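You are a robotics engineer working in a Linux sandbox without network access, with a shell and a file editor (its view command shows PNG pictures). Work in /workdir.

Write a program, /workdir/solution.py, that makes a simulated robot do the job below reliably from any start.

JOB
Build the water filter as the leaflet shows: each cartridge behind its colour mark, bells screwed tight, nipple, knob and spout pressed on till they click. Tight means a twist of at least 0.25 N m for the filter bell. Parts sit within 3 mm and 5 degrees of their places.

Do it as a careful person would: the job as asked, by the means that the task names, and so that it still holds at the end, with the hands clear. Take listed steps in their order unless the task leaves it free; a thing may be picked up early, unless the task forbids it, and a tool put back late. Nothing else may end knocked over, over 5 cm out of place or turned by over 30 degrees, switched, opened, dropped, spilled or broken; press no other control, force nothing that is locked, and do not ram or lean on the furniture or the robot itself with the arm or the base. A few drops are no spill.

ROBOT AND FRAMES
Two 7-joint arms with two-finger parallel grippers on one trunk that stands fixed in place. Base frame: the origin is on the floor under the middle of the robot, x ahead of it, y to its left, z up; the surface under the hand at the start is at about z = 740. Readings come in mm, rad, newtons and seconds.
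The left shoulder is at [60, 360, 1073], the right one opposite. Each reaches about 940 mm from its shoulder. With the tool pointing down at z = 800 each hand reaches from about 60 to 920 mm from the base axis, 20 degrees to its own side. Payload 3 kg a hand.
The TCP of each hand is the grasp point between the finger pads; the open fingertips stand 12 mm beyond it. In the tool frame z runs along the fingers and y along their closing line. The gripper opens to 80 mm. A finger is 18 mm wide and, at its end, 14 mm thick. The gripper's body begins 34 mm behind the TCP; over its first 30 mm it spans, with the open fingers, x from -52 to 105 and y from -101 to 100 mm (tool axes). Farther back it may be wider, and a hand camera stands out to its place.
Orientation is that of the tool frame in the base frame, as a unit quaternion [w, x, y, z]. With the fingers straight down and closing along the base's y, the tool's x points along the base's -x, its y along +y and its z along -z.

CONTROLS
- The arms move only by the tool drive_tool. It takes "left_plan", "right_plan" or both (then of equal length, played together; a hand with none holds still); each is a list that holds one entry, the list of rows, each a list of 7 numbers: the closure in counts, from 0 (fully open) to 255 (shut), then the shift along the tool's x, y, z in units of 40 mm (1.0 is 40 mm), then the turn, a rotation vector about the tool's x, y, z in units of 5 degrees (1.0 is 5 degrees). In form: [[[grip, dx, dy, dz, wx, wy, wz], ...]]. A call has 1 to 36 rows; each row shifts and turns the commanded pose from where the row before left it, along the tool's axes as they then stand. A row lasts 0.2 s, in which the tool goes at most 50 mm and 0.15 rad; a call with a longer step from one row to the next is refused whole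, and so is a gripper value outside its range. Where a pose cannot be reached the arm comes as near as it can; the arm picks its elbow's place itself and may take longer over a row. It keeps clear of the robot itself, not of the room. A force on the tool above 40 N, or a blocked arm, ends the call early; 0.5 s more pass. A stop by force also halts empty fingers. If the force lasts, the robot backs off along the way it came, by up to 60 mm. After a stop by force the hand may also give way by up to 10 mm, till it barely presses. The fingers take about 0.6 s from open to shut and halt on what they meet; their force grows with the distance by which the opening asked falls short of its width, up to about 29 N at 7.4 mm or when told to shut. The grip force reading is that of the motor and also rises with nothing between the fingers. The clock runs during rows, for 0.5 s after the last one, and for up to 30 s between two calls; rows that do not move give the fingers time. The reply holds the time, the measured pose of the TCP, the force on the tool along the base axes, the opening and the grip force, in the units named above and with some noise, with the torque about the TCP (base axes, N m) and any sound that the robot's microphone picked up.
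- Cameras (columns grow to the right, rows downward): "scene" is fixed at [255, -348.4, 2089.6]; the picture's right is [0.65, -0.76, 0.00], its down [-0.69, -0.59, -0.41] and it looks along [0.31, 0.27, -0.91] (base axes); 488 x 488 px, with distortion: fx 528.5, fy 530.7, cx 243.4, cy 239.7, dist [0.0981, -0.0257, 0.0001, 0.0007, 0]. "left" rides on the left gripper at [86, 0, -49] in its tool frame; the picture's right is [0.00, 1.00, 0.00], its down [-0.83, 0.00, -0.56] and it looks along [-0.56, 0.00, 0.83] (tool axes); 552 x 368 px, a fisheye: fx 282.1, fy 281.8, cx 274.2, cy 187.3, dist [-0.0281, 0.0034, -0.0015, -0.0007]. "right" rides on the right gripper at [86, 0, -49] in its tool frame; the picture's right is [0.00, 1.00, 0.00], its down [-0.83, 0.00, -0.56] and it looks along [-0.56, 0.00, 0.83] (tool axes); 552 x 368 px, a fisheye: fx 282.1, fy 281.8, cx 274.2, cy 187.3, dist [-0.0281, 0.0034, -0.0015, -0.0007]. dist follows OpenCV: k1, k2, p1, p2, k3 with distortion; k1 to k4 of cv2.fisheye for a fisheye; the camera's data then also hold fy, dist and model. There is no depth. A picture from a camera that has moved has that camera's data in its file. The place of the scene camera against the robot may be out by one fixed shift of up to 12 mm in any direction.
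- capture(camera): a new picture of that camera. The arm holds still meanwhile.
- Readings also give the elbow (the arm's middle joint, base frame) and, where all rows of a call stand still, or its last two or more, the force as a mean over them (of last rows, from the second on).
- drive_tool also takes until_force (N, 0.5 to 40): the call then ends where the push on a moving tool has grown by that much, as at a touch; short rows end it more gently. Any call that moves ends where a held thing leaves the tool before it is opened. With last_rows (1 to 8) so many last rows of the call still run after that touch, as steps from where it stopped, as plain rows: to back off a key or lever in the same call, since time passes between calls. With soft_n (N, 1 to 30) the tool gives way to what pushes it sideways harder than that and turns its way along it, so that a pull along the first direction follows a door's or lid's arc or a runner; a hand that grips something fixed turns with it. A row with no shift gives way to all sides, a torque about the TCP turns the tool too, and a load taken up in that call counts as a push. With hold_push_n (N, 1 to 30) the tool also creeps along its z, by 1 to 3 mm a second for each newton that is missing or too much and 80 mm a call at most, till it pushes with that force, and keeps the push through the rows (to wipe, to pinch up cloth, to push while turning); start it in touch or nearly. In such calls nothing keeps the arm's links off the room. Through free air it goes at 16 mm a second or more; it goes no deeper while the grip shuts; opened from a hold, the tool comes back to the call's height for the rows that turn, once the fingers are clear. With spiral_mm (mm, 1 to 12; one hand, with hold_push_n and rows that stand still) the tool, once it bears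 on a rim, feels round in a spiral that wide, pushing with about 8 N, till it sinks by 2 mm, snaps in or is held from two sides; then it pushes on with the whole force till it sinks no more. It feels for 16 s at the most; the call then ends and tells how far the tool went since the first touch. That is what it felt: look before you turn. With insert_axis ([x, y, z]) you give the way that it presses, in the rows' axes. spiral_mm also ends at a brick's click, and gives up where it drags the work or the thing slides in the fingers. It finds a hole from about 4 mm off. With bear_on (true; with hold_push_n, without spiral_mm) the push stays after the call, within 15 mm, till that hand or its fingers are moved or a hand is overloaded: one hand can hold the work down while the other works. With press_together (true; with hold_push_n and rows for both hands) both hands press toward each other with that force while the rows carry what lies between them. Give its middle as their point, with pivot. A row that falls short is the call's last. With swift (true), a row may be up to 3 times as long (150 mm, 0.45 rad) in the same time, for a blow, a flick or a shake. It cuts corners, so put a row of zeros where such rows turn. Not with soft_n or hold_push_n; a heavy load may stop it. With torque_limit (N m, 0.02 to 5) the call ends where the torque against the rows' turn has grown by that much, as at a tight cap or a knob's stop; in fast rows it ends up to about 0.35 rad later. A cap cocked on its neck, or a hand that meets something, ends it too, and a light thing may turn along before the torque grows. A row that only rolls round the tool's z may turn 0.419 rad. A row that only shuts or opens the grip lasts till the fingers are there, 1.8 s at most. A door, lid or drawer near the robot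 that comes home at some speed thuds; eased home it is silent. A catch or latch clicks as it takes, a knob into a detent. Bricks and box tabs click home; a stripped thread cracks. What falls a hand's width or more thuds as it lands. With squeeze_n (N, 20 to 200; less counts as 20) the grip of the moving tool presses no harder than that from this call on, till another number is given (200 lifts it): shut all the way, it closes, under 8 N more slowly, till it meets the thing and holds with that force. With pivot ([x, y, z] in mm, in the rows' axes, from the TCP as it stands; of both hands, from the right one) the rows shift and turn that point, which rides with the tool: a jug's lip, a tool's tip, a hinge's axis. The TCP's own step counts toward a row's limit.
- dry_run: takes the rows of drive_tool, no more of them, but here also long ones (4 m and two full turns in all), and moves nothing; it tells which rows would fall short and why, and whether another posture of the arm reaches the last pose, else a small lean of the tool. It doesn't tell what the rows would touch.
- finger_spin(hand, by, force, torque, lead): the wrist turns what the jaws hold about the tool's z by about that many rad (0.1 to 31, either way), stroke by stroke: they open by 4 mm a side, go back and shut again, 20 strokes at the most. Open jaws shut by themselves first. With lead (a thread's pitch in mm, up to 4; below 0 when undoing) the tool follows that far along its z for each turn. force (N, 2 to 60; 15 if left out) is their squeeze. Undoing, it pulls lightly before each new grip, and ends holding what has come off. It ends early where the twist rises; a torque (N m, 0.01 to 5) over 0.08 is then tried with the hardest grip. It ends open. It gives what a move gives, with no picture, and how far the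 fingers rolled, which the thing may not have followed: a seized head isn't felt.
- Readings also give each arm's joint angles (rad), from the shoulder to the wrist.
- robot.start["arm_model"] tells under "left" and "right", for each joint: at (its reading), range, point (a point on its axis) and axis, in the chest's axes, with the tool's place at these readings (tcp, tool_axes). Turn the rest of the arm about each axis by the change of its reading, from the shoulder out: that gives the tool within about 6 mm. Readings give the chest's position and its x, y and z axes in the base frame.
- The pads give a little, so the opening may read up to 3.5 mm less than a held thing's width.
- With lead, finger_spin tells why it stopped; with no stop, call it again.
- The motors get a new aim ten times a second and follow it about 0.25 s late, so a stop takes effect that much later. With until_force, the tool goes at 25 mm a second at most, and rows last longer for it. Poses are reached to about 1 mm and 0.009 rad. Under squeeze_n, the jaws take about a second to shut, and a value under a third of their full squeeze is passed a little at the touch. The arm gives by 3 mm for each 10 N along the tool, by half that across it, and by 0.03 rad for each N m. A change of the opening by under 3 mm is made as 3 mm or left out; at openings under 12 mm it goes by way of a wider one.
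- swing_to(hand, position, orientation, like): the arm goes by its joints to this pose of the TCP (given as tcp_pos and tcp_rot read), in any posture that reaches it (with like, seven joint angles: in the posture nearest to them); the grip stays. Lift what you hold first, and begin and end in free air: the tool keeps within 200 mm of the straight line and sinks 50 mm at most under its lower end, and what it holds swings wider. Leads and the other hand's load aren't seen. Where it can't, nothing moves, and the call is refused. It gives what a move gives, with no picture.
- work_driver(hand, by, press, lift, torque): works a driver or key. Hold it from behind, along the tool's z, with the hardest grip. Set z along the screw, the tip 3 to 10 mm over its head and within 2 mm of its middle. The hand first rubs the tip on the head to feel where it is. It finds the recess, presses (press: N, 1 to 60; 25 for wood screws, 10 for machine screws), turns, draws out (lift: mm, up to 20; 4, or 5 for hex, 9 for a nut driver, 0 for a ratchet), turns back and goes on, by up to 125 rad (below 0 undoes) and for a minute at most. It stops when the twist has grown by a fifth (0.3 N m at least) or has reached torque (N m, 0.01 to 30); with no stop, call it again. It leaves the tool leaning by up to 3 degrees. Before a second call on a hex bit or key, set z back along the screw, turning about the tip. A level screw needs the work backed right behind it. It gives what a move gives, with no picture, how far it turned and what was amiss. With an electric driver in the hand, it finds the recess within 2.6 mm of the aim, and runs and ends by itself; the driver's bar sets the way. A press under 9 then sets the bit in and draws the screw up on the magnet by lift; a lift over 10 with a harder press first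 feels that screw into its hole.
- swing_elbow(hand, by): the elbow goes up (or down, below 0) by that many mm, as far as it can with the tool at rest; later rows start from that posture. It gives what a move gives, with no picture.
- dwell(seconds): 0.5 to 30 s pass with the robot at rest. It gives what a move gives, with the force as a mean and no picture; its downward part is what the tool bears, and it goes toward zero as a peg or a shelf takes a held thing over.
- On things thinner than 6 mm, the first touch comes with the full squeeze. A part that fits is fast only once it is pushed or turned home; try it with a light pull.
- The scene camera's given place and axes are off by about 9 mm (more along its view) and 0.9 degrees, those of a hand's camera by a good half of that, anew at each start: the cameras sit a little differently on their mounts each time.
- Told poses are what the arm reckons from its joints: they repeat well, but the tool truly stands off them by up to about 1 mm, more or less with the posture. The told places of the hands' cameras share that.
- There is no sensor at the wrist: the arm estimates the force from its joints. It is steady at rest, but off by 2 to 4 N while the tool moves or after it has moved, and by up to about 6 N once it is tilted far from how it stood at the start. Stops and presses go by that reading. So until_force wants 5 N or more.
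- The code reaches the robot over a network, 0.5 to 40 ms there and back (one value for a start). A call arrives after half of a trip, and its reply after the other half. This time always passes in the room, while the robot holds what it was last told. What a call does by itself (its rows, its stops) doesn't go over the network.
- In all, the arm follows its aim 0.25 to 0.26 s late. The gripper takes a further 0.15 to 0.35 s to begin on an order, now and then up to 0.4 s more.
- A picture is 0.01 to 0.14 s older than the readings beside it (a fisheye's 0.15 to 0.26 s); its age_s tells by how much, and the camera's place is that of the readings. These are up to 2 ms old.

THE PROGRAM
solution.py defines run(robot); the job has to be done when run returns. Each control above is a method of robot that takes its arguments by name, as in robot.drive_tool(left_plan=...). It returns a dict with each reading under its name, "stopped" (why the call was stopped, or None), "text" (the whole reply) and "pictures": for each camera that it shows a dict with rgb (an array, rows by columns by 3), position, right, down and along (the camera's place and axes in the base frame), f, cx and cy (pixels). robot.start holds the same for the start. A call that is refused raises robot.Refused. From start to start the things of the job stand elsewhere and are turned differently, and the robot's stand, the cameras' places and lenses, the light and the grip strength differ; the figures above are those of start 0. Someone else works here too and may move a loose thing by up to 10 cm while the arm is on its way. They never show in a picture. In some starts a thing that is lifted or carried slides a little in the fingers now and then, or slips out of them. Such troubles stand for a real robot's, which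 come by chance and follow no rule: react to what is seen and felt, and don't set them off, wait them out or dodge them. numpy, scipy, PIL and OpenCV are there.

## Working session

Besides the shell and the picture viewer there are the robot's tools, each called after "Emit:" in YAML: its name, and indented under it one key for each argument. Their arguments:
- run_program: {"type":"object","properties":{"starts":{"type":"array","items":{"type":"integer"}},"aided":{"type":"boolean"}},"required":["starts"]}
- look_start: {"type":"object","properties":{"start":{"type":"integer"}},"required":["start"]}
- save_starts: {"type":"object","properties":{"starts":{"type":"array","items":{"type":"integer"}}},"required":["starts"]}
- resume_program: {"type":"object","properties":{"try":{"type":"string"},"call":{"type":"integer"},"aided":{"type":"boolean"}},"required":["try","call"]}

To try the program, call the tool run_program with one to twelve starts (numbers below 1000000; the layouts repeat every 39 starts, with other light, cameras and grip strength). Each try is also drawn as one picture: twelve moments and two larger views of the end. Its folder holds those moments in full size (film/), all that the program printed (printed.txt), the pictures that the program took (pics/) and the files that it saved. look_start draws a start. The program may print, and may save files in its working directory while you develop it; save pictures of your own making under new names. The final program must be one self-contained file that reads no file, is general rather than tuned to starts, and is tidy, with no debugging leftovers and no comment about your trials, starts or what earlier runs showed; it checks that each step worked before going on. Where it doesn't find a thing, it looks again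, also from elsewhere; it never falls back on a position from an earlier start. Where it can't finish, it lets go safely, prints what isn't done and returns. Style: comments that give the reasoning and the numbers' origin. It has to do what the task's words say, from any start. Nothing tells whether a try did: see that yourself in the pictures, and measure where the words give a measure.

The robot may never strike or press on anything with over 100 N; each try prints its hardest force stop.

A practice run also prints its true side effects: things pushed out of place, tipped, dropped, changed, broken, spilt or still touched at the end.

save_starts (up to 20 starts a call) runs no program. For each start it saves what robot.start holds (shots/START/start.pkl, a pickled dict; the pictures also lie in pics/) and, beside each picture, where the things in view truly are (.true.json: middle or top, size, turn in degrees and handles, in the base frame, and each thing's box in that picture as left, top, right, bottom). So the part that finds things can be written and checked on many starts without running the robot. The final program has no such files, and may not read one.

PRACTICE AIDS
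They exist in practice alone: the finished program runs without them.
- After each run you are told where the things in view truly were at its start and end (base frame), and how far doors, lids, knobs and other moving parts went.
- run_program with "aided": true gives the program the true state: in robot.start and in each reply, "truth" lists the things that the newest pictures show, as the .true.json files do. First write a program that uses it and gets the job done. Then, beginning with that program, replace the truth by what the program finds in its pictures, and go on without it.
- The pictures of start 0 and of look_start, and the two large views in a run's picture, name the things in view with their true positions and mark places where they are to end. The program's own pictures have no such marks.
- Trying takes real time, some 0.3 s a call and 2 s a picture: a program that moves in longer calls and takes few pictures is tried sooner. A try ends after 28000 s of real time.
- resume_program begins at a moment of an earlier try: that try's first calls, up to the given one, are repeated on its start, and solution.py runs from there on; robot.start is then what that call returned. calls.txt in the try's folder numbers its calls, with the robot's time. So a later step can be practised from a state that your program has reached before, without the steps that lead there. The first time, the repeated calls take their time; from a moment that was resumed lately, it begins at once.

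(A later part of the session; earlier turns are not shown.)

```bash
cd /workdir; cat dev/p3_vision.py dev/p4_kit.py
```

```text
# ---------------------------------------------------------------- vision

# Colours go by the ratios of their channels, wide enough for any colour cast, and by their
# brightness, where 1 is that of the palest tenth of the picture.
COLOURS = {
    "blue": lambda r, g, b: (b > 1.45 * r + 0.03) & (b > 1.1 * g),
    "brass": lambda r, g, b: (b < 0.6 * r) & (g > 0.45 * r) & (g < 1.15 * r),
    "orange": lambda r, g, b: (b < 0.55 * r) & (g < 0.8 * r),
    "white": lambda r, g, b: (g > 0.42) & (b > 0.6 * r) & (np.maximum(g, b) < 1.25 * r),
    "black": lambda r, g, b: (g < 0.42) & (b > 0.5 * r - 0.03) & (np.maximum(g, b) < 1.35 * r + 0.03),
    "dark": lambda r, g, b: (g < 0.68) & (np.maximum(g, b) < 1.22 * r + 0.03),
}

Edges = namedtuple("Edges", "view points found normals weights")
Sighting = namedtuple("Sighting", "pose score")


class View:
    """One picture of a hand's fisheye camera, with the hand's state at that moment."""

    def __init__(self, picture, tool, opening, mount):
        self.rgb = cv2.GaussianBlur(picture["rgb"].astype(np.float32), (0, 0), 0.7)
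        axes = Rotation.from_matrix(np.array([picture[k] for k in ("right", "down", "along")]).T)
        self.told = frame(picture["position"], axes.as_matrix())
        self.focal = np.array([picture["f"], picture["fy"]])
        self.centre = np.array([picture["cx"], picture["cy"]])
        self.bend = [*picture["dist"][::-1], 1.0]
        self.tool, self.opening = tool, opening
        self.in_front = []      # (shape, pose) of things that may hide what is looked for
        self.set_mount(mount)

    def set_mount(self, mount):
        """`mount` is the camera's true pose in the frame of its told one."""
        self.camera = self.told @ mount
        self.eye = self.camera[:3, 3]
        # Usable: inside the lens circle and off the fingers. A finger is its tip (18 x 14 mm)
        # and the link that flares out from it toward the gripper's body.
        self.usable = np.zeros(self.rgb.shape[:2], np.uint8)
        cv2.circle(self.usable, tuple(int(c) for c in self.centre), 290, 1, -1)
        self.usable[:3] = self.usable[-3:] = self.usable[:, :3] = self.usable[:, -3:] = 0
        for side in (-1, 1):
            for section in (((-1, 13), (15, 13), (18, -8), (-1, -8)), ((6, -6), (18, -2), (48, -34), (22, -34))):
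                corners = [(x, side * (self.opening / 2 + y), z) for x in (-10, 10) for y, z in section]
                hull = cv2.convexHull(np.int32(np.round(self.project(apply(self.tool, corners)))))
                cv2.fillConvexPoly(self.usable, hull, 0)

    def project(self, points):
        p = (points - self.eye) @ self.camera[:3, :3]
        off = np.hypot(p[..., 0], p[..., 1]) + 1e-9
        angle = np.arctan2(off, p[..., 2])
        return p[..., :2] * (angle * np.polyval(self.bend, angle ** 2) / off)[..., None] * self.focal + self.centre

    def pixels(self, points):
        """Row and column indices of the points; those outside land on the unusable border."""
        uv = np.rint(self.project(points)).astype(int)
        return np.clip(uv[..., 1], 0, len(self.rgb) - 1), np.clip(uv[..., 0], 0, self.rgb.shape[1] - 1)

    @cached_property
    def tones(self):
        return self.rgb / np.percentile(self.rgb[self.usable > 0].mean(1), 90)

    @cached_property
    def directions(self):
        """For each pixel, the doubled angle of the colour's gradient as a complex number. Its
        size nears 1 on any edge with a step of over a tenth of the brightness there."""
        gx, gy = (cv2.Sobel(self.rgb, cv2.CV_32F, *d, scale=1 / 8) for d in ((1, 0), (0, 1)))
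        xx, yy, xy = (cv2.GaussianBlur((a * b).sum(2), (0, 0), 0.6) for a, b in ((gx, gx), (gy, gy), (gx, gy)))
        floor = (1.5 + 0.05 * self.rgb.mean(2)) ** 2
        return (xx - yy + 2j * xy) / (xx + yy + floor)

    def outline(self, shape, pose):
        """The shape's outline: points in its own frame, and their normals in the picture."""
        points, along = shape.outline(apply(inverse(pose), self.eye))
        world = apply(pose, points)
        seen = np.ones(len(points), bool)
        for other, place in self.in_front:
            if other is not shape:
                back = inverse(place)
                seen &= ~other.solid(1.5).hides(apply(back, world), apply(back, self.eye), 0.5)
        tangent = unit(self.project(world + 0.1 * along @ pose[:3, :3].T) - self.project(world))
        return points[seen], np.stack([-tangent[seen, 1], tangent[seen, 0]], 1)

    def scores(self, shape, pose, shifts):
        """For each shift of the pose, how well the picture's edges run along the outline (0 to 1).
        An outline that is mostly out of view scores low."""
        points, normals = self.outline(shape, pose)
        at = self.pixels(apply(pose, points) + np.asarray(shifts)[:, None])
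        usable = self.usable[at]
        agree = (self.directions[at] * (normals[:, 0] - 1j * normals[:, 1]) ** 2).real
        return (agree * usable).sum(1) / np.maximum(usable.sum(1), max(0.5 * len(points), 12))

    def score(self, shape, pose):
        return float(self.scores(shape, pose, [(0, 0, 0)])[0])

    def coloured(self, shape, pose, shifts):
        """For each shift of the pose: do most of the shape's spots in view have their colour?"""
        right, seen = np.zeros((2, len(shifts)))
        for spot in shape.spots:
            axis = apply(pose, (spot.x, spot.y, spot.z)) + shifts
            toward = self.eye - axis
            at = self.pixels(axis + spot.r * unit(toward - np.outer(toward @ pose[:3, 2], pose[:3, 2])))
            right += COLOURS[spot.colour](*self.tones[at].T) * self.usable[at]
            seen += self.usable[at]
        return right >= 0.7 * np.maximum(seen, min(1, len(shape.spots)))

    def grid(self, point, *ranges):
        """Shifts within the given ranges of x, y and z, about 1.3 px apart as seen at the point."""
        step = 1.3 * np.linalg.norm(point - self.eye) / self.focal[0]
        ticks = [np.arange(np.ceil(low / step), high / step + 0.01) * step for low, high in ranges]
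        return np.stack(np.meshgrid(*ticks), -1).reshape(-1, 3)

    def scan(self, shape, poses, shifts):
        """Sightings of the shape at any of the poses under any of the shifts, the best first."""
        hits = []
        for pose in poses:
            likely = shifts[self.coloured(shape, pose, shifts)]
            # The outline changes little within 40 mm, so one serves each tile of that size.
            tiles, member = np.unique(np.rint(likely / 40) * 40, axis=0, return_inverse=True)
            for i, tile in enumerate(tiles):
                inside = likely[member.ravel() == i]
                scores = self.scores(shape, frame(tile) @ pose, inside - tile)
                hits.append(Sighting(frame(inside[scores.argmax()]) @ pose, float(scores.max())))
        best = []
        for hit in sorted(hits, key=lambda h: -h.score):
            if all(gap(hit.pose[:3, 3], b.pose[:3, 3]) > 25 for b in best):
                best.append(hit)
        return best

    def search(self, shape, guess, reach, turns=(0,), rises=(0,)):
        """Scans within `reach` of the guess, turned about the vertical and raised as listed."""
        poses = [nudge(guess, np.array([0, 0, rise, 0, 0, angle]), guess[:3, 3]) for angle in turns for rise in rises]
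        return self.scan(shape, poses, self.grid(guess[:3, 3], (-reach, reach), (-reach, reach), (0, 0)))

    def match(self, shape, pose, span):
        """Finds, across each point of the outline, the edge that lies within `span` px."""
        points, normals = self.outline(shape, pose)
        world = apply(pose, points)
        keep = self.usable[self.pixels(world)] > 0
        if not keep.any():
            return Edges(self, points[keep], normals[keep], normals[keep], np.zeros(0))
        points, normals, uv = points[keep], normals[keep], self.project(world[keep])
        steps = np.arange(-span - 0.75, span + 0.76, 0.25)
        profile = 0
        for aside in (-1, 0, 1):
            at = uv[:, None] + steps[:, None] * normals[:, None] + aside * normals[:, None, ::-1] * [1, -1]
            profile = profile + cv2.remap(self.rgb, np.float32(at), None, cv2.INTER_CUBIC) / 3
        slope = np.linalg.norm(profile[:, 4:] - profile[:, :-4], axis=2)
        before, peak, after, steps = slope[:, :-2], slope[:, 1:-1], slope[:, 2:], steps[3:-3]
        strength = peak / (1.5 + 0.05 * profile.mean((1, 2)))[:, None]
        merit = np.sqrt(strength) * np.exp(-0.5 * (steps / span) ** 2) * (peak >= before) * (peak > after)
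        pick = np.arange(len(uv)), merit.argmax(1)
        vertex = (before - after)[pick] / np.minimum((before - 2 * peak + after)[pick], -1e-6)
        offset = steps[pick[1]] + 0.125 * np.clip(vertex, -1, 1)
        weights = np.clip(strength[pick] / 2 - 0.2, 0, 1) * (merit[pick] > 0)
        return Edges(self, points, uv + offset[:, None] * normals, normals, weights)


def fit(views, shape, pose, slack, pivot=(0, 0, 0), expected=None):
    """Refines a pose on the edges of all the views, and scores it in the last of them. `slack`
    tells how far the shape's point `pivot` may plausibly lie off the expected pose (by default
    the given one) along the shape's x, y and z, and how far it may be turned about them."""
    expected = pose if expected is None else expected
    for span in (3, 2, 1.5):
        pose = solve([view.match(shape, pose, span) for view in views], pose, expected, slack, pivot, span)[0]
    return Sighting(pose, views[-1].score(shape, pose))


def solve(matches, pose, expected, slack, pivot, span, mount=None):
    """Gauss-Newton on the distances (px) between outline and edges, with Cauchy weights against
    stray edges. If a camera mount is given, it is solved for as well. Returns pose and mount."""
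    sigma = np.r_[np.maximum(slack, 1e-3), (10, 10, 10, 1, 1, 1) if mount is not None else np.full(6, 1e-3)]
    prior = np.kron(np.eye(4), expected[:3, :3].T) / sigma[:, None]
    for scale in np.array([3, 1.5, 1, 1]) * max(0.35, span / 5):
        centre = apply(pose, pivot)
        drift = np.r_[centre - apply(expected, pivot), rotvec_of(pose @ inverse(expected)), np.zeros(6)]
        rows, errors = [prior], [prior @ drift]
        for view, points, found, normals, weights in matches:
            world = apply(pose, points)
            uv = view.project(world)
            error = ((uv - found) * normals).sum(1)
            slope = np.stack([((view.project(world + 0.01 * e) - uv) * normals).sum(1) * 100 for e in np.eye(3)], 1)
            axes = view.camera[:3, :3]
            row = np.hstack([slope, np.radians(np.cross(world - centre, slope)),
                             -slope @ axes, -np.radians(np.cross(world - view.eye, slope)) @ axes])
            trust = weights / np.sqrt(1 + (error / scale) ** 2)
            rows.append(row * trust[:, None])
            errors.append(error * trust)
        step = -np.linalg.lstsq(np.vstack(rows), np.concatenate(errors), rcond=None)[0]
        pose = nudge(pose, step[:6], centre)
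        if mount is not None:
            mount = mount @ frame(step[6:9], turn(step[9:]))
            for edges in matches:
                edges.view.set_mount(mount)
    return pose, mount



# ---------------------------------------------------------------- the kit
# The sizes are the kit's own, measured off its parts. The base's frame lies on the table under
# its middle, x along the row of necks from IN to OUT, y toward its back.

TABLE = 740.0
DECK = 34.0     # the base's top face
THREAD = 45.0   # a bell's foot where it comes to rest on the neck's thread
NECKS = [(-86, 24), (0, 24), (86, 24)]
INLET, VALVE, OUTLET = (-112.3, -42.9), (43.1, -42.9), (112.3, -42.9)
MARKS = [(x - 30, -65, 19) for x, _ in NECKS]   # the colour marks on the front label

BASE = Shape(
    drums=[Drum(*d, *at) for at in NECKS for d in ((23.3, DECK, 48, "sfbo"), (19.6, 48, 48, "nb"), (6.5, 48, 56, "so"))]
    + [Drum(*d, *at) for at in (INLET, OUTLET) for d in ((10.8, DECK, 48, "sfbo"), (6, 48, 48, "nb"))]
    + [Drum(9.8, DECK, 40.8, "sfbo", *VALVE), Drum(3.8, 41, 51, "so", *VALVE)],
    spots=[Spot("blue", 9, 40, *INLET), Spot("blue", 9, 40, *OUTLET), Spot("blue", 8, 38, *VALVE)],
    lines=[((-129, y, DECK), (129, y, DECK)) for y in (-64.9, 62.9)]
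    + [((x, -60, DECK), (x, 58, DECK)) for x in (-133.7, 133.7)])

# The two rails that the rings lie across, about the middle of a ring.
RAILS = Shape([], lines=[((-45, y, 0), (45, y, 0)) for y in (-17.5, -12.5, 12.5, 17.5)])


@dataclass(eq=False)
class Part:
    name: str
    shape: Shape
    count: int
    rest: float         # its foot above the table, in the tray
    entry: float        # its foot above the table where it meets the rim of its place
    seat: float         # its foot above the table once it is home
    hold: float         # the fingertips' lowest point above its foot
    width: float        # the opening that the jaws read on it
    opening: float      # the opening that leaves room round it and beside its neighbours
    tilt: float = 0.0   # the least lean of the hand toward the robot
    sag: float = 0.0    # how far it leans toward its own x, in the tray
    turns: range = range(1)     # the headings to search, for a part that is not round

    @property
    def is_round(self):
        return len(self.turns) == 1

    def resting(self, x, y, heading):
        return upright(x, y, TABLE + self.rest, heading) @ frame(axes=turn([0, self.sag, 0]))


def cartridge(colour):
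    shape = Shape([Drum(17.9, 0, 96.6, "sfbo"), Drum(7.3, 96.6, 96.6, "nb")],
                  [Spot(colour, 18, z) for z in (20, 40, 60, 80)])
    return Part(f"{colour} cartridge", shape, 1, rest=4, entry=58, seat=DECK, hold=69, width=35.4, opening=56)


def swan_neck():
    """The spout's middle line: up the stem, round two bends, down to the mouth (along +x)."""
    quarter = np.radians(np.linspace(0, 90, 7))
    return ([(0, 0, 36.4)] + [(30.9 * (1 - np.cos(a)), 0, 108.5 + 30.9 * np.sin(a)) for a in quarter]
            + [(43.9 + 18.3 * np.sin(a), 0, 121.1 + 18.3 * np.cos(a)) for a in quarter] + [(62.2, 0, 103)])


RING = Part("seal ring", Shape([Drum(28.6, 0.2, 3.8, "sfb"), Drum(25.2, 0.2, 0.2, "b"), Drum(25.2, 3.8, 3.8, "n")],
                               [Spot("dark", 27.5, 3), Spot("dark", -26, 3)]),
            3, rest=12, entry=48, seat=DECK, hold=-1.5, width=5.3, opening=20, tilt=12)
CARTRIDGES = {colour: cartridge(colour) for colour in ("white", "black", "orange")}
BELL = Part("bell", Shape([Drum(28.8, 0, 16.5, "sfo"), Drum(26.4, 16.5, 16.5, "n"), Drum(26, 16, 95, "o"),
                           Drum(28.6, 95, 116.6, "sfbo"), Drum(18, 116, 122, "o")],
                          [Spot("blue", 28.8, 8), Spot("blue", 28.6, 106), Spot("blue", 0, 121)]),
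            3, rest=4, entry=48, seat=38, hold=98, width=57.5, opening=72)
NIPPLE = Part("nipple", Shape([Drum(9.9, 12.2, 28.5, "sfbo"), Drum(5.2, 28.5, 49.5, "so"), Drum(4.3, 49.5, 49.5, "b")],
                              [Spot("brass", 9.9, 24), Spot("brass", 5, 38)]),
              1, rest=6, entry=48, seat=36, hold=29.5, width=9.5, opening=36, tilt=25)
KNOB = Part("knob", Shape([Drum(13.3, 0, 21.1, "sfbo")], [Spot("blue", 13, 10), Spot("blue", 0, 21)]),
            1, rest=4, entry=53, seat=40, hold=3.5, width=26.4, opening=48, tilt=15)
SPOUT = Part("spout", Shape([Drum(9.9, 13.4, 36.4, "sfbo")], [Spot("dark", 12, 5)], tube=swan_neck()),
             1, rest=5, entry=48, seat=36, hold=94.5, width=9.5, opening=36, sag=2.5, turns=range(-30, 31, 3))
```

```bash
cd /workdir; cat dev/p5_hand.py
```

```text
# ---------------------------------------------------------------- hands

class Trouble(Exception):
    """Something went amiss that a fresh attempt may cure."""


def aiming(heading, tilt, roll=0.0):
    """Tool axes with the fingers leaning out along `heading`; unrolled, they close level across it."""
    return turn([0, 0, heading]) @ turn([0, -tilt, 0]) @ turn([0, 0, roll]) @ np.diag([-1.0, 1.0, -1.0])


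def grasp_at(height, tilt, heading=0.0, aside=0.0):
    """The tool's pose in a part's frame that sets the pads astride the part's axis, with the
    fingertips' lowest corner at `height`. The 17 mm pads have their middle 2.9 mm beyond the TCP."""
    drop = 9.1 * np.cos(np.radians(tilt)) + 9 * np.sin(np.radians(tilt))
    return frame((0, aside, height + drop), aiming(heading, tilt)) @ frame((0, 0, -2.9))


def standing_off(tool, point):
    """The tool's pose drawn back level, if need be, till the point lies well inside the picture.
    The camera looks 34 degrees beyond the fingers and sees 37 degrees to either side of that."""
    eye, ahead = apply(tool, (86, 0, -49)), unit(-tool[:3, 0] * (1, 1, 0))
    wanted = (eye[2] - point[2]) * np.tan(np.radians(180 - lean_of(tool) + 20))
    return frame(-ahead * max(0, wanted - (point - eye) @ ahead)) @ tool


def headroom(tool, opening, posts):
    """How far the hand, coming down to this pose, stays from the nearest of the posts."""
    half = opening / 2
    boxes = [((-25, -101, -45), (25, 101, -34)), ((-32, -101, -105), (32, 101, -45)),     # body
             ((-53, -17, -88), (-32, 17, -42)), ((32, -22, -90), (112, 22, -48))]         # camera and its mount
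    for s in (-1, 1):
        boxes += [((-9, s * half, -8), (9, s * (half + 16), 12)), ((-9, s * half, -34), (9, s * (half + 40), -18))]
    points = apply(tool, np.vstack([
        np.stack(np.meshgrid(*(np.linspace(a, b, int(abs(b - a) / 10) + 2) for a, b in zip(*box))), -1).reshape(-1, 3)
        for box in boxes]))
    beside = np.linalg.norm(points[:, None, :2] - posts[:, :2], axis=2) - posts[:, 3]
    return np.maximum(beside, points[:, None, 2] - posts[:, 2]).min()


class Hand:
    """One arm with its gripper and camera. Rows are steps from the commanded pose, `aim`, which
    runs ahead of the measured `pose` while the hand presses on something."""

    def __init__(self, robot, side):
        self.robot, self.side = robot, side
        self.outward = 1 if side == "left" else -1
        self.shoulder = np.array([60, 360 * self.outward, 1073])
        self.mount = np.eye(4)
        self.closure = 0
        self.clicked = False
        self.note(robot.start)
        self.aim = self.pose

    def note(self, reply):
        w, *xyz = reply[f"{self.side}_tcp_rot"]
        self.pose = frame(reply[f"{self.side}_tcp_pos"], Rotation.from_quat([*xyz, w]).as_matrix())
        self.opening = reply[f"{self.side}_opening"]
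        self.roll = np.degrees(reply[f"{self.side}_joint angles"][6]) * self.outward    # the arms are mirrored
        self.push = reply.get(f"{self.side}_mean force", reply[f"{self.side}_wrist_force"])[2]
        self.clicked |= bool(re.search(r"heard:.*(snap|click)", reply["text"]))
        return reply

    def still(self, count):
        return [[self.closure, 0, 0, 0, 0, 0, 0]] * count

    def rows_to(self, goal, step):
        """Rows of at most `step` mm and 8 degrees (a row may turn 8.6) from the aim to the goal."""
        way = inverse(self.aim) @ goal
        shift, spin = way[:3, 3], rotvec_of(way)
        count = int(max(1, np.ceil(np.linalg.norm(shift) / step - 1e-6), np.ceil(np.linalg.norm(spin) / 8)))
        self.aim = goal
        return [[self.closure, *(turn(-spin * i / count) @ shift / count / 40).tolist(), *(spin / count / 5).tolist()]
                for i in range(count)]

    def drive(self, rows, **options):
        """Plays the rows. Returns why they were stopped, or None."""
        for i in range(0, len(rows), 36):
            reply = self.note(self.robot.drive_tool(**{f"{self.side}_plan": [rows[i:i + 36]]}, **options))
            if reply["stopped"]:
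                self.aim = self.pose
                return reply["stopped"]
        return None

    def move(self, *goals, step=45):
        """Moves through free air. The arm lags by a good row, so a still row after each leg
        keeps it from cutting the corner, and two at the end bring it to rest for a picture.
        It stops up to a millimetre beside its aim, and much the same after the next short move;
        reckoning that move from the measured pose makes up for it."""
        rows = [row for goal in goals for row in self.rows_to(goal, step) + self.still(1)]
        stopped = self.drive(rows + self.still(1))
        self.aim = self.pose
        if stopped:
            raise Trouble(f"the {self.side} hand was {stopped}")
        if np.linalg.norm(self.pose[:3, 3] - goals[-1][:3, 3]) > 10:
            raise Trouble(f"the {self.side} hand fell short of its goal")

    def travel(self, goal, height):
        """Goes to the goal, with the TCP at `height` or above on the way across."""
        legs = [at_height(pose, height) for pose in (self.aim, goal) if pose[2, 3] < height - 1]
        self.move(*legs, goal)

    def lower(self, goal, force=8, step=5):
        """Goes down to the goal, or till the push has grown by `force`. True if it touched."""
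        touched = self.drive(self.rows_to(goal, step) + self.still(2), until_force=force) is not None
        if touched:
            self.aim = at_height(goal, self.pose[2, 3])
        return touched

    def feel_for_hole(self):
        """Lets a part that bears on the rim of its place feel its way in, straight down."""
        self.drive(self.still(3), hold_push_n=10, spiral_mm=5, insert_axis=(-self.pose[2, :3]).tolist())
        self.aim = self.pose

    def grip(self, opening, squeeze=200):
        self.closure = round(255 * (1 - opening / 80))
        self.drive(self.still(1), squeeze_n=squeeze)

    def holds(self, part):
        """The pads give, so the opening may read up to 3.5 mm under a held thing's width."""
        return self.closure == 255 and abs(self.opening - part.width) < min(3.5, part.width / 2)

    def look(self):
        return View(self.robot.capture(camera=self.side)["pictures"][self.side], self.pose, self.opening, self.mount)

    def park(self):
        """Up and back over its own tray, out of the other arm's way."""
        goal = frame((480, 380 * self.outward, 1060), aiming(0, 0))
        if gap(self.pose[:3, 3], goal[:3, 3]) > 20:
            self.travel(goal, 980)

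    def heading_to(self, point):
        return np.degrees(np.arctan2(*(point - self.shoulder)[1::-1]))

    def tilt_to_reach(self, point, heights):
        """The least lean that lets the TCP stand over the point at all these heights. The wrist
        lies 207 mm behind the TCP and 88 mm toward the shoulder, and keeps 8 mm short of the
        719 mm that the stretched arm spans."""
        tilts = np.radians(np.arange(35))[:, None]
        out = gap(point, self.shoulder) - 88 * np.cos(tilts) - 207 * np.sin(tilts)
        up = np.array(heights) + 207 * np.cos(tilts) - 88 * np.sin(tilts) - self.shoulder[2]
        return int((np.hypot(out, up).max(1) > 711).sum())
```

```bash
cd /workdir; sed -n 1,230p dev/p6_job.py
```

```text
# ---------------------------------------------------------------- the job

CLEAR = TABLE + 185     # hands and loads cross at this height, 25 mm over a mounted bell
ATTEMPTS = 6


class Job:
    def __init__(self, robot):
        self.robot = robot
        self.left, self.right = Hand(robot, "left"), Hand(robot, "right")
        self.kit = {self.left: [RING, *CARTRIDGES.values(), NIPPLE], self.right: [BELL, KNOB, SPOUT]}
        self.base = None        # the base's pose, as last seen
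        self.base_lost = False
        self.mounted = []       # (part, place) of all that is on the base
        self.trays = {}         # about where each hand's tray has its middle
        self.stock = {}         # (part, pose) of what was last seen in each hand's tray
        self.marks = []         # the colour in front of each neck
        self.grasp = None       # the tool's pose in the frame of the held part
        self.source = None      # where the held part was taken from
        self.failures = 0       # in the present step
        self.delivered = False  # the present step's part has come as far as its place

    def steps(self):
        """The leaflet's steps as (name, action). Each hand serves its farthest neck first, so
        that it never reaches over what it has already put on."""
        left, right = self.left, self.right
        yield "finding the base with the right hand", lambda: self.calibrate(right)
        yield "finding the base with the left hand", lambda: self.calibrate(left)
        for i in (2, 1, 0):
            yield f"seal ring {i + 1}", lambda i=i: self.drop_ring(left, NECKS[i])
        for i in (2, 1, 0):
            yield f"cartridge {i + 1}", lambda i=i: self.set_on(left, CARTRIDGES[self.marks[i]], NECKS[i], DECK)
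        for i in (0, 1, 2):
            yield f"setting on bell {i + 1}", lambda i=i: self.set_on(right, BELL, NECKS[i], THREAD)
            yield f"screwing bell {i + 1} tight", lambda i=i: self.screw(NECKS[i])
        yield "nipple", lambda: self.press_on(left, NIPPLE, INLET)
        yield "knob", lambda: self.press_on(right, KNOB, VALVE)
        yield "spout", lambda: self.press_on(right, SPOUT, OUTLET)

    # ------------------------------------------------------------ seeing the base

    def assembly(self, without=None):
        """The base's shape, with what has been built onto it hiding its share of the edges."""
        drums = [drum for part, at in self.mounted if (part, at) != without
                 for drum in part.shape.solid(2, (*at, part.seat)).drums]
        return replace(BASE, drums=BASE.drums + drums)

    def spot(self, at):
        return apply(self.base, (*at, DECK))

    def place_of(self, at, foot):
        """A part's pose on the base. The spout's arc, along its own x, points to the front."""
        return self.base @ upright(*at, foot, -90)

    def take_turn(self, hand):
        (self.right if hand is self.left else self.left).park()
        if self.base_lost:
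            self.find_base(hand)

    def find_base(self, hand):
        """Searches the table in front of the robot, from one viewpoint after another."""
        for x, y in np.roll([(560, 150), (480, 0), (620, 40)], -self.failures, axis=0):
            hand.travel(frame((x, y * hand.outward, 1060), aiming(0, 0)), 1040)
            hits = hand.look().search(self.assembly(), upright(700, 0, TABLE, -90), 250, range(-30, 31, 2))
            if hits and hits[0].score > 0.35:
                self.base, self.base_lost = hits[0].pose, False
                return
        raise Trouble("the base is not in view")

    def track_base(self, views):
        """Refits the base. It stands loose, and each arm sees it a millimetre or two apart."""
        shape = replace(self.assembly(), spots=[])
        seen = fit(views, shape, views[-1].search(shape, self.base, 8, range(-3, 4))[0].pose, (3, 3, 0.3, 0, 0, 1))
        self.base_lost = seen.score < 0.4
        if self.base_lost:
            raise Trouble("the base is not where it was")
        self.base = at_height(seen.pose, TABLE)

    def calibrate(self, hand):
        """The camera sits some millimetres off its told place. Pictures of the base from several
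        heights, headings and leans give both that offset and the base's pose."""
        self.base_lost = True
        self.take_turn(hand)
        centre = self.base[:3, 3]
        heading = hand.heading_to(centre)
        views, matches = [], []
        for back, z, yaw, tilt in ((110, 1020, heading / 2, 0), (70, 930, heading + 65, 0), (70, 930, heading - 65, 0),
                                   (80, 890, 0, 0), (60, 860, heading / 2, 22)):
            hand.move(at_height(frame(centre + turn([0, 0, heading]) @ (-back, 0, 0), aiming(yaw, tilt)), z))
            views.append(hand.look())
            for hit in views[-1].search(BASE, self.base, 22, (-2, 0, 2), (-10, -5, 0, 5, 10))[:1]:
                seen = fit(views[-1:], BASE, hit.pose, (5, 5, 5, 1, 1, 2))
                if seen.score > 0.45:
                    matches.append(views[-1].match(BASE, seen.pose, 1.5))
        base, mount = self.base, hand.mount
        for span in (30, 3, 2, 1.5):
            matches = matches if span > 2 else [view.match(BASE, base, span) for view in views]
            base, mount = solve(matches, base, self.base, (30, 30, 0, 0, 0, 10), (0, 0, 0), span, mount)
        if min(view.score(BASE, base) for view in views) < 0.45:
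            raise Trouble("the pictures of the base disagree")
        self.base, hand.mount = base, mount
        self.trays[hand] = apply(base, (-320 * hand.outward, 10, 0))
        self.read_marks(views[-1])
        if hand is self.right:
            self.survey(hand, 0)    # the left hand will work beside this tray before anything is taken from it

    def read_marks(self, view):
        """Of the three marks the orange one has the least blue; of the others, black is the darker."""
        tones = view.tones[view.pixels(apply(self.base, MARKS))]
        orange = np.argmin((tones[:, 2] + 0.05) / (tones[:, 0] + 0.05))
        black = min((i for i in range(3) if i != orange), key=lambda i: tones[i].sum())
        self.marks = ["orange" if i == orange else "black" if i == black else "white" for i in range(3)]

    # ------------------------------------------------------------ seeing the parts

    def loose(self, view, hand, part):
        """Where parts of this kind stand about the hand's tray, the surest first."""
        guess = part.resting(*self.trays[hand][:2], yaw_of(self.base))
        height = part.shape.posts(np.eye(4))[:, 2].max()
        poses = []
        for hit in view.search(part.shape, guess, 230, part.turns):
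            x, y, _ = apply(inverse(self.base), hit.pose[:3, 3])
            on_base = abs(x) < 145 and abs(y) < 75
            end_on = gap(hit.pose[:3, 3], view.eye) < 0.6 * height      # too few edges to tell by
            if hit.score > 0.45 and not on_base and not end_on:
                poses.append(hit.pose)
        return poses[:part.count - sum(p is part for p, _ in self.mounted)]

    def survey(self, hand, viewpoint):
        back, aside = [(110, 0), (180, 80), (150, -80), (40, 0)][viewpoint % 4]
        hand.travel(at_height(frame(self.trays[hand] + (-back, aside, 0), aiming(0, 0)), 1060), CLEAR + 15)
        view = hand.look()
        self.stock[hand] = [(part, pose) for part in self.kit[hand] for pose in self.loose(view, hand, part)]
        return view

    def find(self, hand, part):
        """Looks for the part from one viewpoint after another. Returns the picture and its pose."""
        for viewpoint in range(self.failures, self.failures + 4):
            view = self.survey(hand, viewpoint)
            for i, (kind, pose) in enumerate(self.stock[hand]):
                if kind is part:
                    del self.stock[hand][i]
                    return view, pose
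        raise Trouble(f"no {part.name} is in view")

    def sight(self, hand, part, pose, reach):
        """Looks at a standing part from close by, and returns its pose."""
        view = hand.look()
        shape = replace(part.shape, spots=[])   # colours are unsure in the hand's shadow
        hit = view.search(shape, pose, reach, (0,) if part.is_round else (-4, -2, 0, 2, 4))[0]
        seen = fit([view], shape, hit.pose, (5, 5, 0.2, 0, 0, 0) if part.is_round else (5, 5, 0.2, 2, 2, 5))
        if seen.score < 0.25:
            raise Trouble(f"the {part.name} is no longer where it was")
        return seen.pose

    def sight_held(self, hand, part, view):
        """Measures how the part sits in the fingers. One picture tells distances poorly, so it is
        taken to sit much as it was gripped, unless it fits clearly better after a slide between
        the pads or a swing about their closing line. A ring always shifts as it is pinched."""
        shape = replace(part.shape, spots=[])
        expected = hand.pose @ inverse(self.grasp)
        pads, closing, pivot = apply(hand.pose, (0, 0, 2.9)), hand.pose[:3, 1], (0, 0, part.hold + 10)
        spin = 0 if part.is_round else 4
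        start = view.scan(shape, [expected], view.grid(pads, (0, 0), (0, 0), (-3, 3)))[0].pose
        seen = fit([view], shape, start, (0.2, 0.5, 2, 0.3, 0.2, spin / 2), pivot, expected)
        swings = [nudge(expected, np.r_[0, 0, drop, angle * closing + (0, 0, yaw)], pads)
                  for drop in (-16, -8, 0, 8) for angle in np.arange(-12, 12.1, 1.5) for yaw in range(-spin, spin + 1, 2)]
        slides = view.grid(pads, (-3, 3), (0, 0), (-4, 4)) @ np.c_[np.cross(closing, (0, 0, 1)), closing, (0, 0, 1)].T
        moved = fit([view], shape, view.scan(shape, swings, slides)[0].pose, (1, 0.5, 6, 1.5, 4, spin), pivot, expected)
        if moved.score > seen.score + (0 if part is RING else 0.15):
            seen = moved
        if seen.score < 0.25:
            raise Trouble(f"the {part.name} is not seen in the fingers")
        self.grasp = inverse(seen.pose) @ hand.pose
        view.in_front = [(shape, seen.pose)]

    def look_over(self, hand, at, axes, height, in_front=()):
        """Goes to look at a place on the base from above, and refits the base in that picture."""
        if hand.aim[2, 3] < CLEAR:
            hand.move(raised(hand.aim, 25), step=15)    # gently, off what was just let go
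        hand.travel(standing_off(at_height(frame(self.spot(at), axes), height), self.spot(at)), height)
        view = hand.look()
        view.in_front = in_front
        self.track_base([view])
        return view

    def inspect(self, hand, part, at, foot):
        """Looks at a part that has been let go, with its foot expected at that height. Returns
        its pose in the frame of that place, or None if it is not there."""
        shape = replace(part.shape, spots=[])
        height = max(CLEAR + 15, TABLE + foot + part.hold + 80)
        view = self.look_over(hand, at, hand.aim[:3, :3], height, [(shape, self.place_of(at, foot))])
        view.in_front = [(self.assembly(without=(part, at)), self.base)]
        place = self.place_of(at, foot)
        hit = view.scan(shape, [place], view.grid(place[:3, 3], (-1, 1), (-1, 1), (-8, 14)))[0]
        seen = fit([view], shape, hit.pose, (0.5, 0.5, 8, 2, 2, 0 if part.is_round else 5), expected=place)
        return inverse(place) @ seen.pose if seen.score > 0.3 else None

    # ------------------------------------------------------------ fetching

    def posts_round(self, point):
        """What stands on the base and in the trays, apart from what stands at this point."""
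        posts = np.vstack([self.assembly().posts(self.base),
                           *(part.shape.posts(pose) for stock in self.stock.values() for part, pose in stock)])
        return posts[np.linalg.norm(posts[:, :2] - point[:2], axis=1) > 8]

    def best_heading(self, hand, part, pose, grasp):
        """Turns a round part's pose so that the hand points as nearly away from its shoulder as
        it can with 10 mm of room all round, or else so that it has the most room."""
        posts, heading = self.posts_round(pose[:3, 3]), hand.heading_to(pose[:3, 3])

        def merit(angle):
            return min(headroom(upright(*pose[:3, 3], heading + angle) @ grasp, part.opening, posts), 10) - 0.03 * abs(angle)
        return upright(*pose[:3, 3], heading + max(range(-60, 61, 5), key=merit))

    def nearer(self, at):
        """The hand that can stand upright over this place."""
        return min(self.kit, key=lambda hand: gap(hand.shoulder, self.spot(at)))

    def pick(self, hand, part, at, view, pose):
        """Takes the part, with the hand already leaning as it will have to at the part's place."""
        heights = np.array([TABLE + part.seat, CLEAR]) + part.hold + 15
        tilt = max(part.tilt, *(hand.tilt_to_reach(p, heights) for p in (pose[:3, 3], self.spot(at))))
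        if part is RING:
            # A ring is pinched by its wall, between the rails, on the side away from the tray's rim.
            rails = view.search(RAILS, pose, 2, range(-20, 21))[0].pose
            pose = upright(*pose[:3, 3], yaw_of(rails) + 90)
            grasp = grasp_at(part.hold, tilt, aside=np.copysign(26.7, self.trays[hand][1] - pose[1, 3]))
```

```bash
cd /workdir; sed -n 231,440p dev/p6_job.py; cat dev/p9_debug.py; cat dev/f.sh
```

```text
        elif part is SPOUT:
            # The arc passes under the camera, 20 degrees to one side so that the foot stays in view.
            grasp = grasp_at(part.hold, tilt, heading=200)
        else:
            grasp = grasp_at(part.hold, tilt)
            pose = self.best_heading(hand, part, pose, grasp)
        hand.grip(part.opening)
        hand.travel(raised(pose @ grasp, 80), CLEAR + 15)
        pose = self.sight(hand, part, pose, 14)
        hand.move(raised(pose @ grasp, 65))
        hand.lower(pose @ grasp)
        if hand.pose[2, 3] > (pose @ grasp)[2, 3] + 2:
            raise Trouble(f"the hand met something on its way to the {part.name}")
        self.sight(hand, part, pose, 2)     # someone may have moved it meanwhile
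        hand.grip(0, squeeze=20 if part is RING else 200)
        if not hand.holds(part):
            hand.grip(part.opening)
            raise Trouble(f"the fingers missed the {part.name}")
        # The pads centre the part along their closing line; along the other axes it stays put.
        off = apply(inverse(hand.pose), (pose @ grasp)[:3, 3]) * (1, 0, 1)
        self.grasp, self.source = grasp @ frame(-off), pose
        hand.move(raised(hand.aim, 25), step=10)    # gently, out of its holder

    def bring(self, hand, part, at):
        """Fetches the part unless it is in hand, and lines it up 6 mm over its place. Part and
        place show in one picture, so what is left of the camera's error cancels."""
        if not hand.holds(part):
            self.delivered = False
            self.pick(hand, part, at, *self.find(hand, part))
        place = self.place_of(at, part.seat)
        if part is not SPOUT:
            place = self.best_heading(hand, part, place, self.grasp)
        place = inverse(self.base) @ at_height(place, TABLE)
        views = []

        def over(foot):
            return self.base @ raised(place, foot) @ self.grasp

        def measure():
            if not hand.holds(part):
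                raise Trouble(f"the {part.name} slipped out")
            views.append(hand.look())
            self.sight_held(hand, part, views[-1])
            self.track_base(views)

        high = over(CLEAR - TABLE)
        hand.travel(standing_off(high, self.spot(at)), high[2, 3])
        measure()
        self.delivered = True
        hand.move(over(CLEAR - TABLE), over(part.entry + 12))
        measure()
        hand.move(over(part.entry + 6))

    def foot(self, hand):
        """Height of the held part's foot above the table."""
        return (hand.pose @ inverse(self.grasp))[2, 3] - TABLE

    def left_there(self, hand, part, at, foot):
        """After a failed attempt: how the part stands at its place, if it was lost or let go there."""
        self.take_turn(hand)
        if self.delivered and not hand.holds(part):
            hand.grip(part.opening)
            return self.inspect(hand, part, at, foot)
        return None

    # ------------------------------------------------------------ building

    def drop_ring(self, hand, at):
        """The finger inside the ring cannot pass the neck's rim, so the ring is let go level,
        with the fingertips just over the rim, and drops round the neck."""
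        if self.left_there(hand, RING, at, DECK) is None:
            self.bring(hand, RING, at)
            hand.lower(raised(hand.aim, RING.entry + 4 - self.foot(hand)), force=6, step=2)
            hand.grip(12.5)     # any wider and the inner finger would push on the spigot
        self.seat_ring(self.nearer(at), at)
        self.mounted.append((RING, at))

    def seat_ring(self, hand, at):
        """A dropped ring may wedge askew. The fingertips, astride the neck, push it down; it gives
        only if one of them is near its high side, so the hand turns by 60 degrees between pushes.
        They come within 2 mm of their goal on a ring that lies flat, and stay 9 above it otherwise."""
        self.take_turn(hand)
        heading = hand.heading_to(self.spot(at))
        tilt = hand.tilt_to_reach(self.spot(at), (TABLE + DECK + 15, CLEAR + 15))
        self.look_over(hand, at, aiming(heading, tilt), CLEAR + 15)
        hand.grip(51)
        for roll in (90, 30, -30):
            goal = frame(self.spot(at) + (0, 0, 14), aiming(heading, tilt, roll))
            if headroom(goal, 51, self.posts_round(self.spot(at))) > 3:
                hand.move(at_height(goal, max(hand.aim[2, 3], goal[2, 3] + 100)))
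                hand.move(raised(goal, 26))
                hand.lower(goal, force=10, step=2)
                flat = hand.pose[2, 3] < goal[2, 3] + 5.5
                hand.move(raised(hand.aim, 100))
                if flat:
                    hand.move(frame(hand.aim[:3, 3], aiming(heading, tilt)))
                    if sits(self.inspect(hand, RING, at, DECK), 4, 8):
                        return
        raise Trouble("the ring does not lie flat round the neck")

    def set_on(self, hand, part, at, foot):
        """Lowers a cartridge or a bell till it stands, with its foot at that height."""
        off = self.left_there(hand, part, at, foot)
        if not sits(off):
            if off is not None:
                self.pick(hand, part, at, None, self.place_of(at, foot) @ off)
            self.bring(hand, part, at)
            hand.lower(raised(hand.aim, foot - 5 - self.foot(hand)), force=6, step=3)
            if self.foot(hand) > foot + 4:
                raise Trouble(f"the {part.name} stopped on the rim")
            hand.grip(part.opening)
            if not sits(self.inspect(hand, part, at, foot)):
                raise Trouble(f"the {part.name} does not stand in its place")
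        self.mounted.append((part, at))

    def screw(self, at):
        """Screws a bell down. The thread has a pitch of 3.5 mm and takes about two turns. 0.4 N m
        leaves a good margin over the 0.25 asked for, and does not yet swing the loose base round."""
        hand = self.nearer(at)
        self.take_turn(hand)
        axes = aiming(hand.heading_to(self.spot(at)), 0)
        self.look_over(hand, at, axes, CLEAR + 40)
        hand.grip(BELL.opening)
        goal = at_height(frame(self.spot(at), axes), TABLE + THREAD + BELL.hold + 13)
        hand.move(raised(goal, 35))
        if hand.lower(goal):
            raise Trouble("the hand met something on its way to the bell")
        roll = hand.roll
        for _ in range(2):      # a call gives up after a minute, which is just about enough
            reply = hand.note(self.robot.finger_spin(hand=hand.side, by=22, force=20, torque=0.4, lead=3.5))
            if reply["stopped"]:
                break
        hand.aim = hand.pose
        hand.grip(BELL.opening)
        # The wrist is wound back the way it came, since the short way may run into its stop.
        above = raised(hand.aim, 50)
        hand.move(*(nudge(above, np.array([0, 0, 0, 0, 0, share * (roll - hand.roll)]), above[:3, 3]) for share in (0, 0.5, 1)))
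        if "rose to the torque" not in reply["text"]:
            raise Trouble("the bell is not tight yet")
        if not sits(self.inspect(hand, BELL, at, BELL.seat)):
            raise Trouble("the bell jammed before it was down")

    def press_on(self, hand, part, at):
        """Pushes a part home till it clicks."""
        off = self.left_there(hand, part, at, part.seat)
        if not (sits(off) and hand.clicked):
            if off is not None:
                self.pick(hand, part, at, None, self.place_of(at, part.seat) @ off)
            self.bring(hand, part, at)
            hand.clicked, idle = False, hand.push
            hand.lower(raised(hand.aim, part.seat - 8 - self.foot(hand)), force=12, step=1.5)
            if not hand.clicked and self.foot(hand) > (part.entry + part.seat) / 2:
                hand.feel_for_hole()
            if not hand.clicked and self.foot(hand) > (part.entry + part.seat) / 2:
                raise Trouble(f"the {part.name} stopped on the rim")
            # The arm gives about 1 mm for 2 N, so 2 mm steps stay short of the robot's 40 N stop.
            for _ in range(22):
                if hand.clicked or hand.push - idle > 32:
                    break
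                hand.drive(hand.rows_to(raised(hand.aim, -2), 5) + hand.still(3))
            hand.drive(hand.rows_to(at_height(hand.aim, hand.pose[2, 3] + 0.5), 5) + hand.still(1))
            if not hand.clicked:
                raise Trouble(f"the {part.name} did not click")
            hand.grip(part.opening)
            if not sits(self.inspect(hand, part, at, part.seat)):
                raise Trouble(f"the {part.name} does not sit in its place")
        self.mounted.append((part, at))

    # ------------------------------------------------------------ running

    def back_off(self):
        for hand in self.kit:
            if hand.aim[2, 3] < CLEAR + 15:
                hand.drive(hand.rows_to(raised(hand.aim, 30), 10) + hand.still(1))

    def attempt(self, name, action):
        self.delivered = self.left.clicked = self.right.clicked = False
        for self.failures in range(ATTEMPTS):
            try:
                action()
                return True
            except Trouble as trouble:
                print(f"{name}: {trouble}")
                self.back_off()
        return False


def sits(off, rise=3, lean=5):
    """Is a part at its place, going by its pose in the frame of that place?"""
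    return off is not None and gap(off[:3, 3], (0, 0)) < 3 and off[2, 3] < rise and lean_of(off) < lean


def run(robot):
    job = Job(robot)
    steps = list(job.steps())
    for i, (name, action) in enumerate(steps):
        if not job.attempt(name, action):
            print("Not done:", ", ".join(step[0] for step in steps[i:]))
            break
    else:
        print("The filter is built.")
    for hand in job.kit:
        hand.park()


# ================================================================ DEBUG (development only)
import pickle, time, traceback
np.set_printoptions(suppress=True, precision=2, linewidth=220)
_LOG = open("log.txt", "w"); _T = [0.0]; _N = [0]; _FITS = []; _VIEWS = {}; _JOB = []
def log(*a):
    _LOG.write("%6.1f " % _T[0] + " ".join(str(x) for x in a) + "\n"); _LOG.flush()
_print = print
def print(*a):
    log("PRINT", *a); _print("%.0f" % _T[0], " ".join(str(x) for x in a)[:110])
_note = Hand.note
def note(self, r):
    _note(self, r); _T[0] = r["time_s"]; h = self.side
    extra = [l[:230] for l in r["text"].split("\n") if l and not l.startswith(("left", "right", "chest", "time", "stops so"))]
    aim = getattr(self, "aim", self.pose)
    log("  #%d" % _N[0], h[0], self.pose[:3, 3], "hd%.0f tl%.0f" % (np.degrees(np.arctan2(-self.pose[0, 1], self.pose[1, 1])), 180 - lean_of(self.pose)),
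        "e", self.pose[:3, 3] - aim[:3, 3], rotvec_of(self.pose @ inverse(aim)), "F", r.get(h + "_mean force", r[h + "_wrist_force"]), "o", self.opening, "g", r[h + "_grasp_force"], extra or "")
    return r
Hand.note = note
class Spy:
    def __init__(s, robot): s.r = robot; s.start = robot.start; s.Refused = robot.Refused; s.last = None
    def __getattr__(s, n):
        def f(**k):
            _N[0] += 1; s.last = getattr(s.r, n)(**k); return s.last
        return f
_look = Hand.look
def look(self):
    v = _look(self); r = self.robot.last; v.n = _N[0]; v.truth = r.get("truth") or []
    pic = dict(r["pictures"][self.side]); pic["rgb"] = cv2.imencode(".jpg", pic["rgb"], [1, 98])[1]
    _VIEWS[v.n] = dict(pic=pic, tool=v.tool, opening=v.opening, mount=self.mount, side=self.side, truth=v.truth, t=_T[0]); return v
Hand.look = look
_NAMES = {BASE.drums[0]: "base", CARTRIDGES["white"].shape.drums[0]: "cartridge", **{p.shape.drums[0]: p.name.split()[-1] for p in (RING, BELL, KNOB, NIPPLE, SPOUT)}}
_fit = fit
def fit(views, shape, pose, slack, pivot=(0, 0, 0), expected=None):
    s = _fit(views, shape, pose, slack, pivot, expected); v = views[-1]
    name = _NAMES[shape.drums[0]]
    c = apply(s.pose, {"ring": (0, 0, 2), "cartridge": (0, 0, 48), "bell": (0, 0, 60), "knob": (0, 0, 11), "base": (0, 0, 29), "nipple": (0, 0, 24), "spout": (29, 0, 72)}[name])
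    T = sorted((t for t in v.truth if name in t["name"]), key=lambda t: np.linalg.norm(c - t["centre"]))
    e = inverse(pose if expected is None else expected) @ s.pose
    log("     fit", name, "v%d" % v.n, "sc %.2f" % s.score, s.pose[:3, 3], "lean", s.pose[:2, 2] * 57.3, "yaw %.1f" % yaw_of(s.pose), "vs exp", e[:3, 3], rotvec_of(e),
        *(("| err", c - T[0]["centre"], "tilt", T[0]["tilt"], "yaw", T[0]["yaw"]) if T else ()))
    _FITS.append(dict(n=v.n, name=name, shape=([tuple(d) for d in shape.drums], shape.lines, shape.tube), pose=s.pose, guess=pose, expected=expected, score=s.score,
                      front=[(([tuple(d) for d in o.drums], o.lines, o.tube), p) for o, p in v.in_front if o is not shape]))
    return s
_attempt = Job.attempt
def attempt(self, name, action):
    if SKIP and name.startswith(tuple(SKIP)): return True
    if STOP and name.startswith(STOP): raise KeyboardInterrupt
    log("STEP", name, "call", _N[0], "STATE", repr(dict(base=self.base if self.base is None else self.base.round(5).tolist(), mounts=[h.mount.round(5).tolist() for h in self.kit],
        trays=[self.trays[h].round(1).tolist() for h in self.kit if h in self.trays], marks=self.marks, stock=[[(p.name, q.round(3).tolist()) for p, q in self.stock.get(h, [])] for h in self.kit], mounted=[(p.name, at) for p, at in self.mounted], closure=[h.closure for h in self.kit])))
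    return _attempt(self, name, action) or GO_ON
Job.attempt = attempt
_init = Job.__init__
def init(self, robot):
    _init(self, robot)
    if STATE:
        self.base = np.array(STATE["base"]); self.base_lost = False; self.marks = STATE["marks"]; self.mounted = [({p.name: p for k in self.kit.values() for p in k}[n], at) for n, at in STATE["mounted"]]
        for h, st in zip(self.kit, STATE["stock"]): self.stock[h] = [({p.name: p for p in self.kit[h]}[n], np.array(q)) for n, q in st]
        for h, m, t, c in zip(self.kit, STATE["mounts"], STATE["trays"], STATE["closure"]): h.mount = np.array(m); self.trays[h] = np.array(t); h.closure = c
Job.__init__ = init
_run = run
def run(robot):
    spy = Spy(robot)
    if STATE: spy.start = robot.dwell(seconds=0.5)
    try: _run(spy)
    except KeyboardInterrupt: pass
    except Exception: log(traceback.format_exc()); _print(traceback.format_exc()[-600:])
    pickle.dump(dict(views=_VIEWS, fits=_FITS), open("debug.pkl", "wb")); _print("end %.0f s, %d calls" % (_T[0], _N[0]))
#!/bin/bash
# f.sh RUN t0 t1 [regex] : compact log
awk -v a=$2 -v b=$3 '$1+0>=a && $1+0<=b' /workdir/runs/$1/log.txt | sed 's/ STATE .*//; s/  */ /g; s/\[ /[/g; s/ \]/]/g; s/ e \[[^]]*\] \[[^]]*\]//; s/stopped in row \([0-9]*\) ([a-z]* hand): the force on the tool changed.*/TOUCH row \1/' | grep -E "${4:-.}" | cut -c1-${W:-200}
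```

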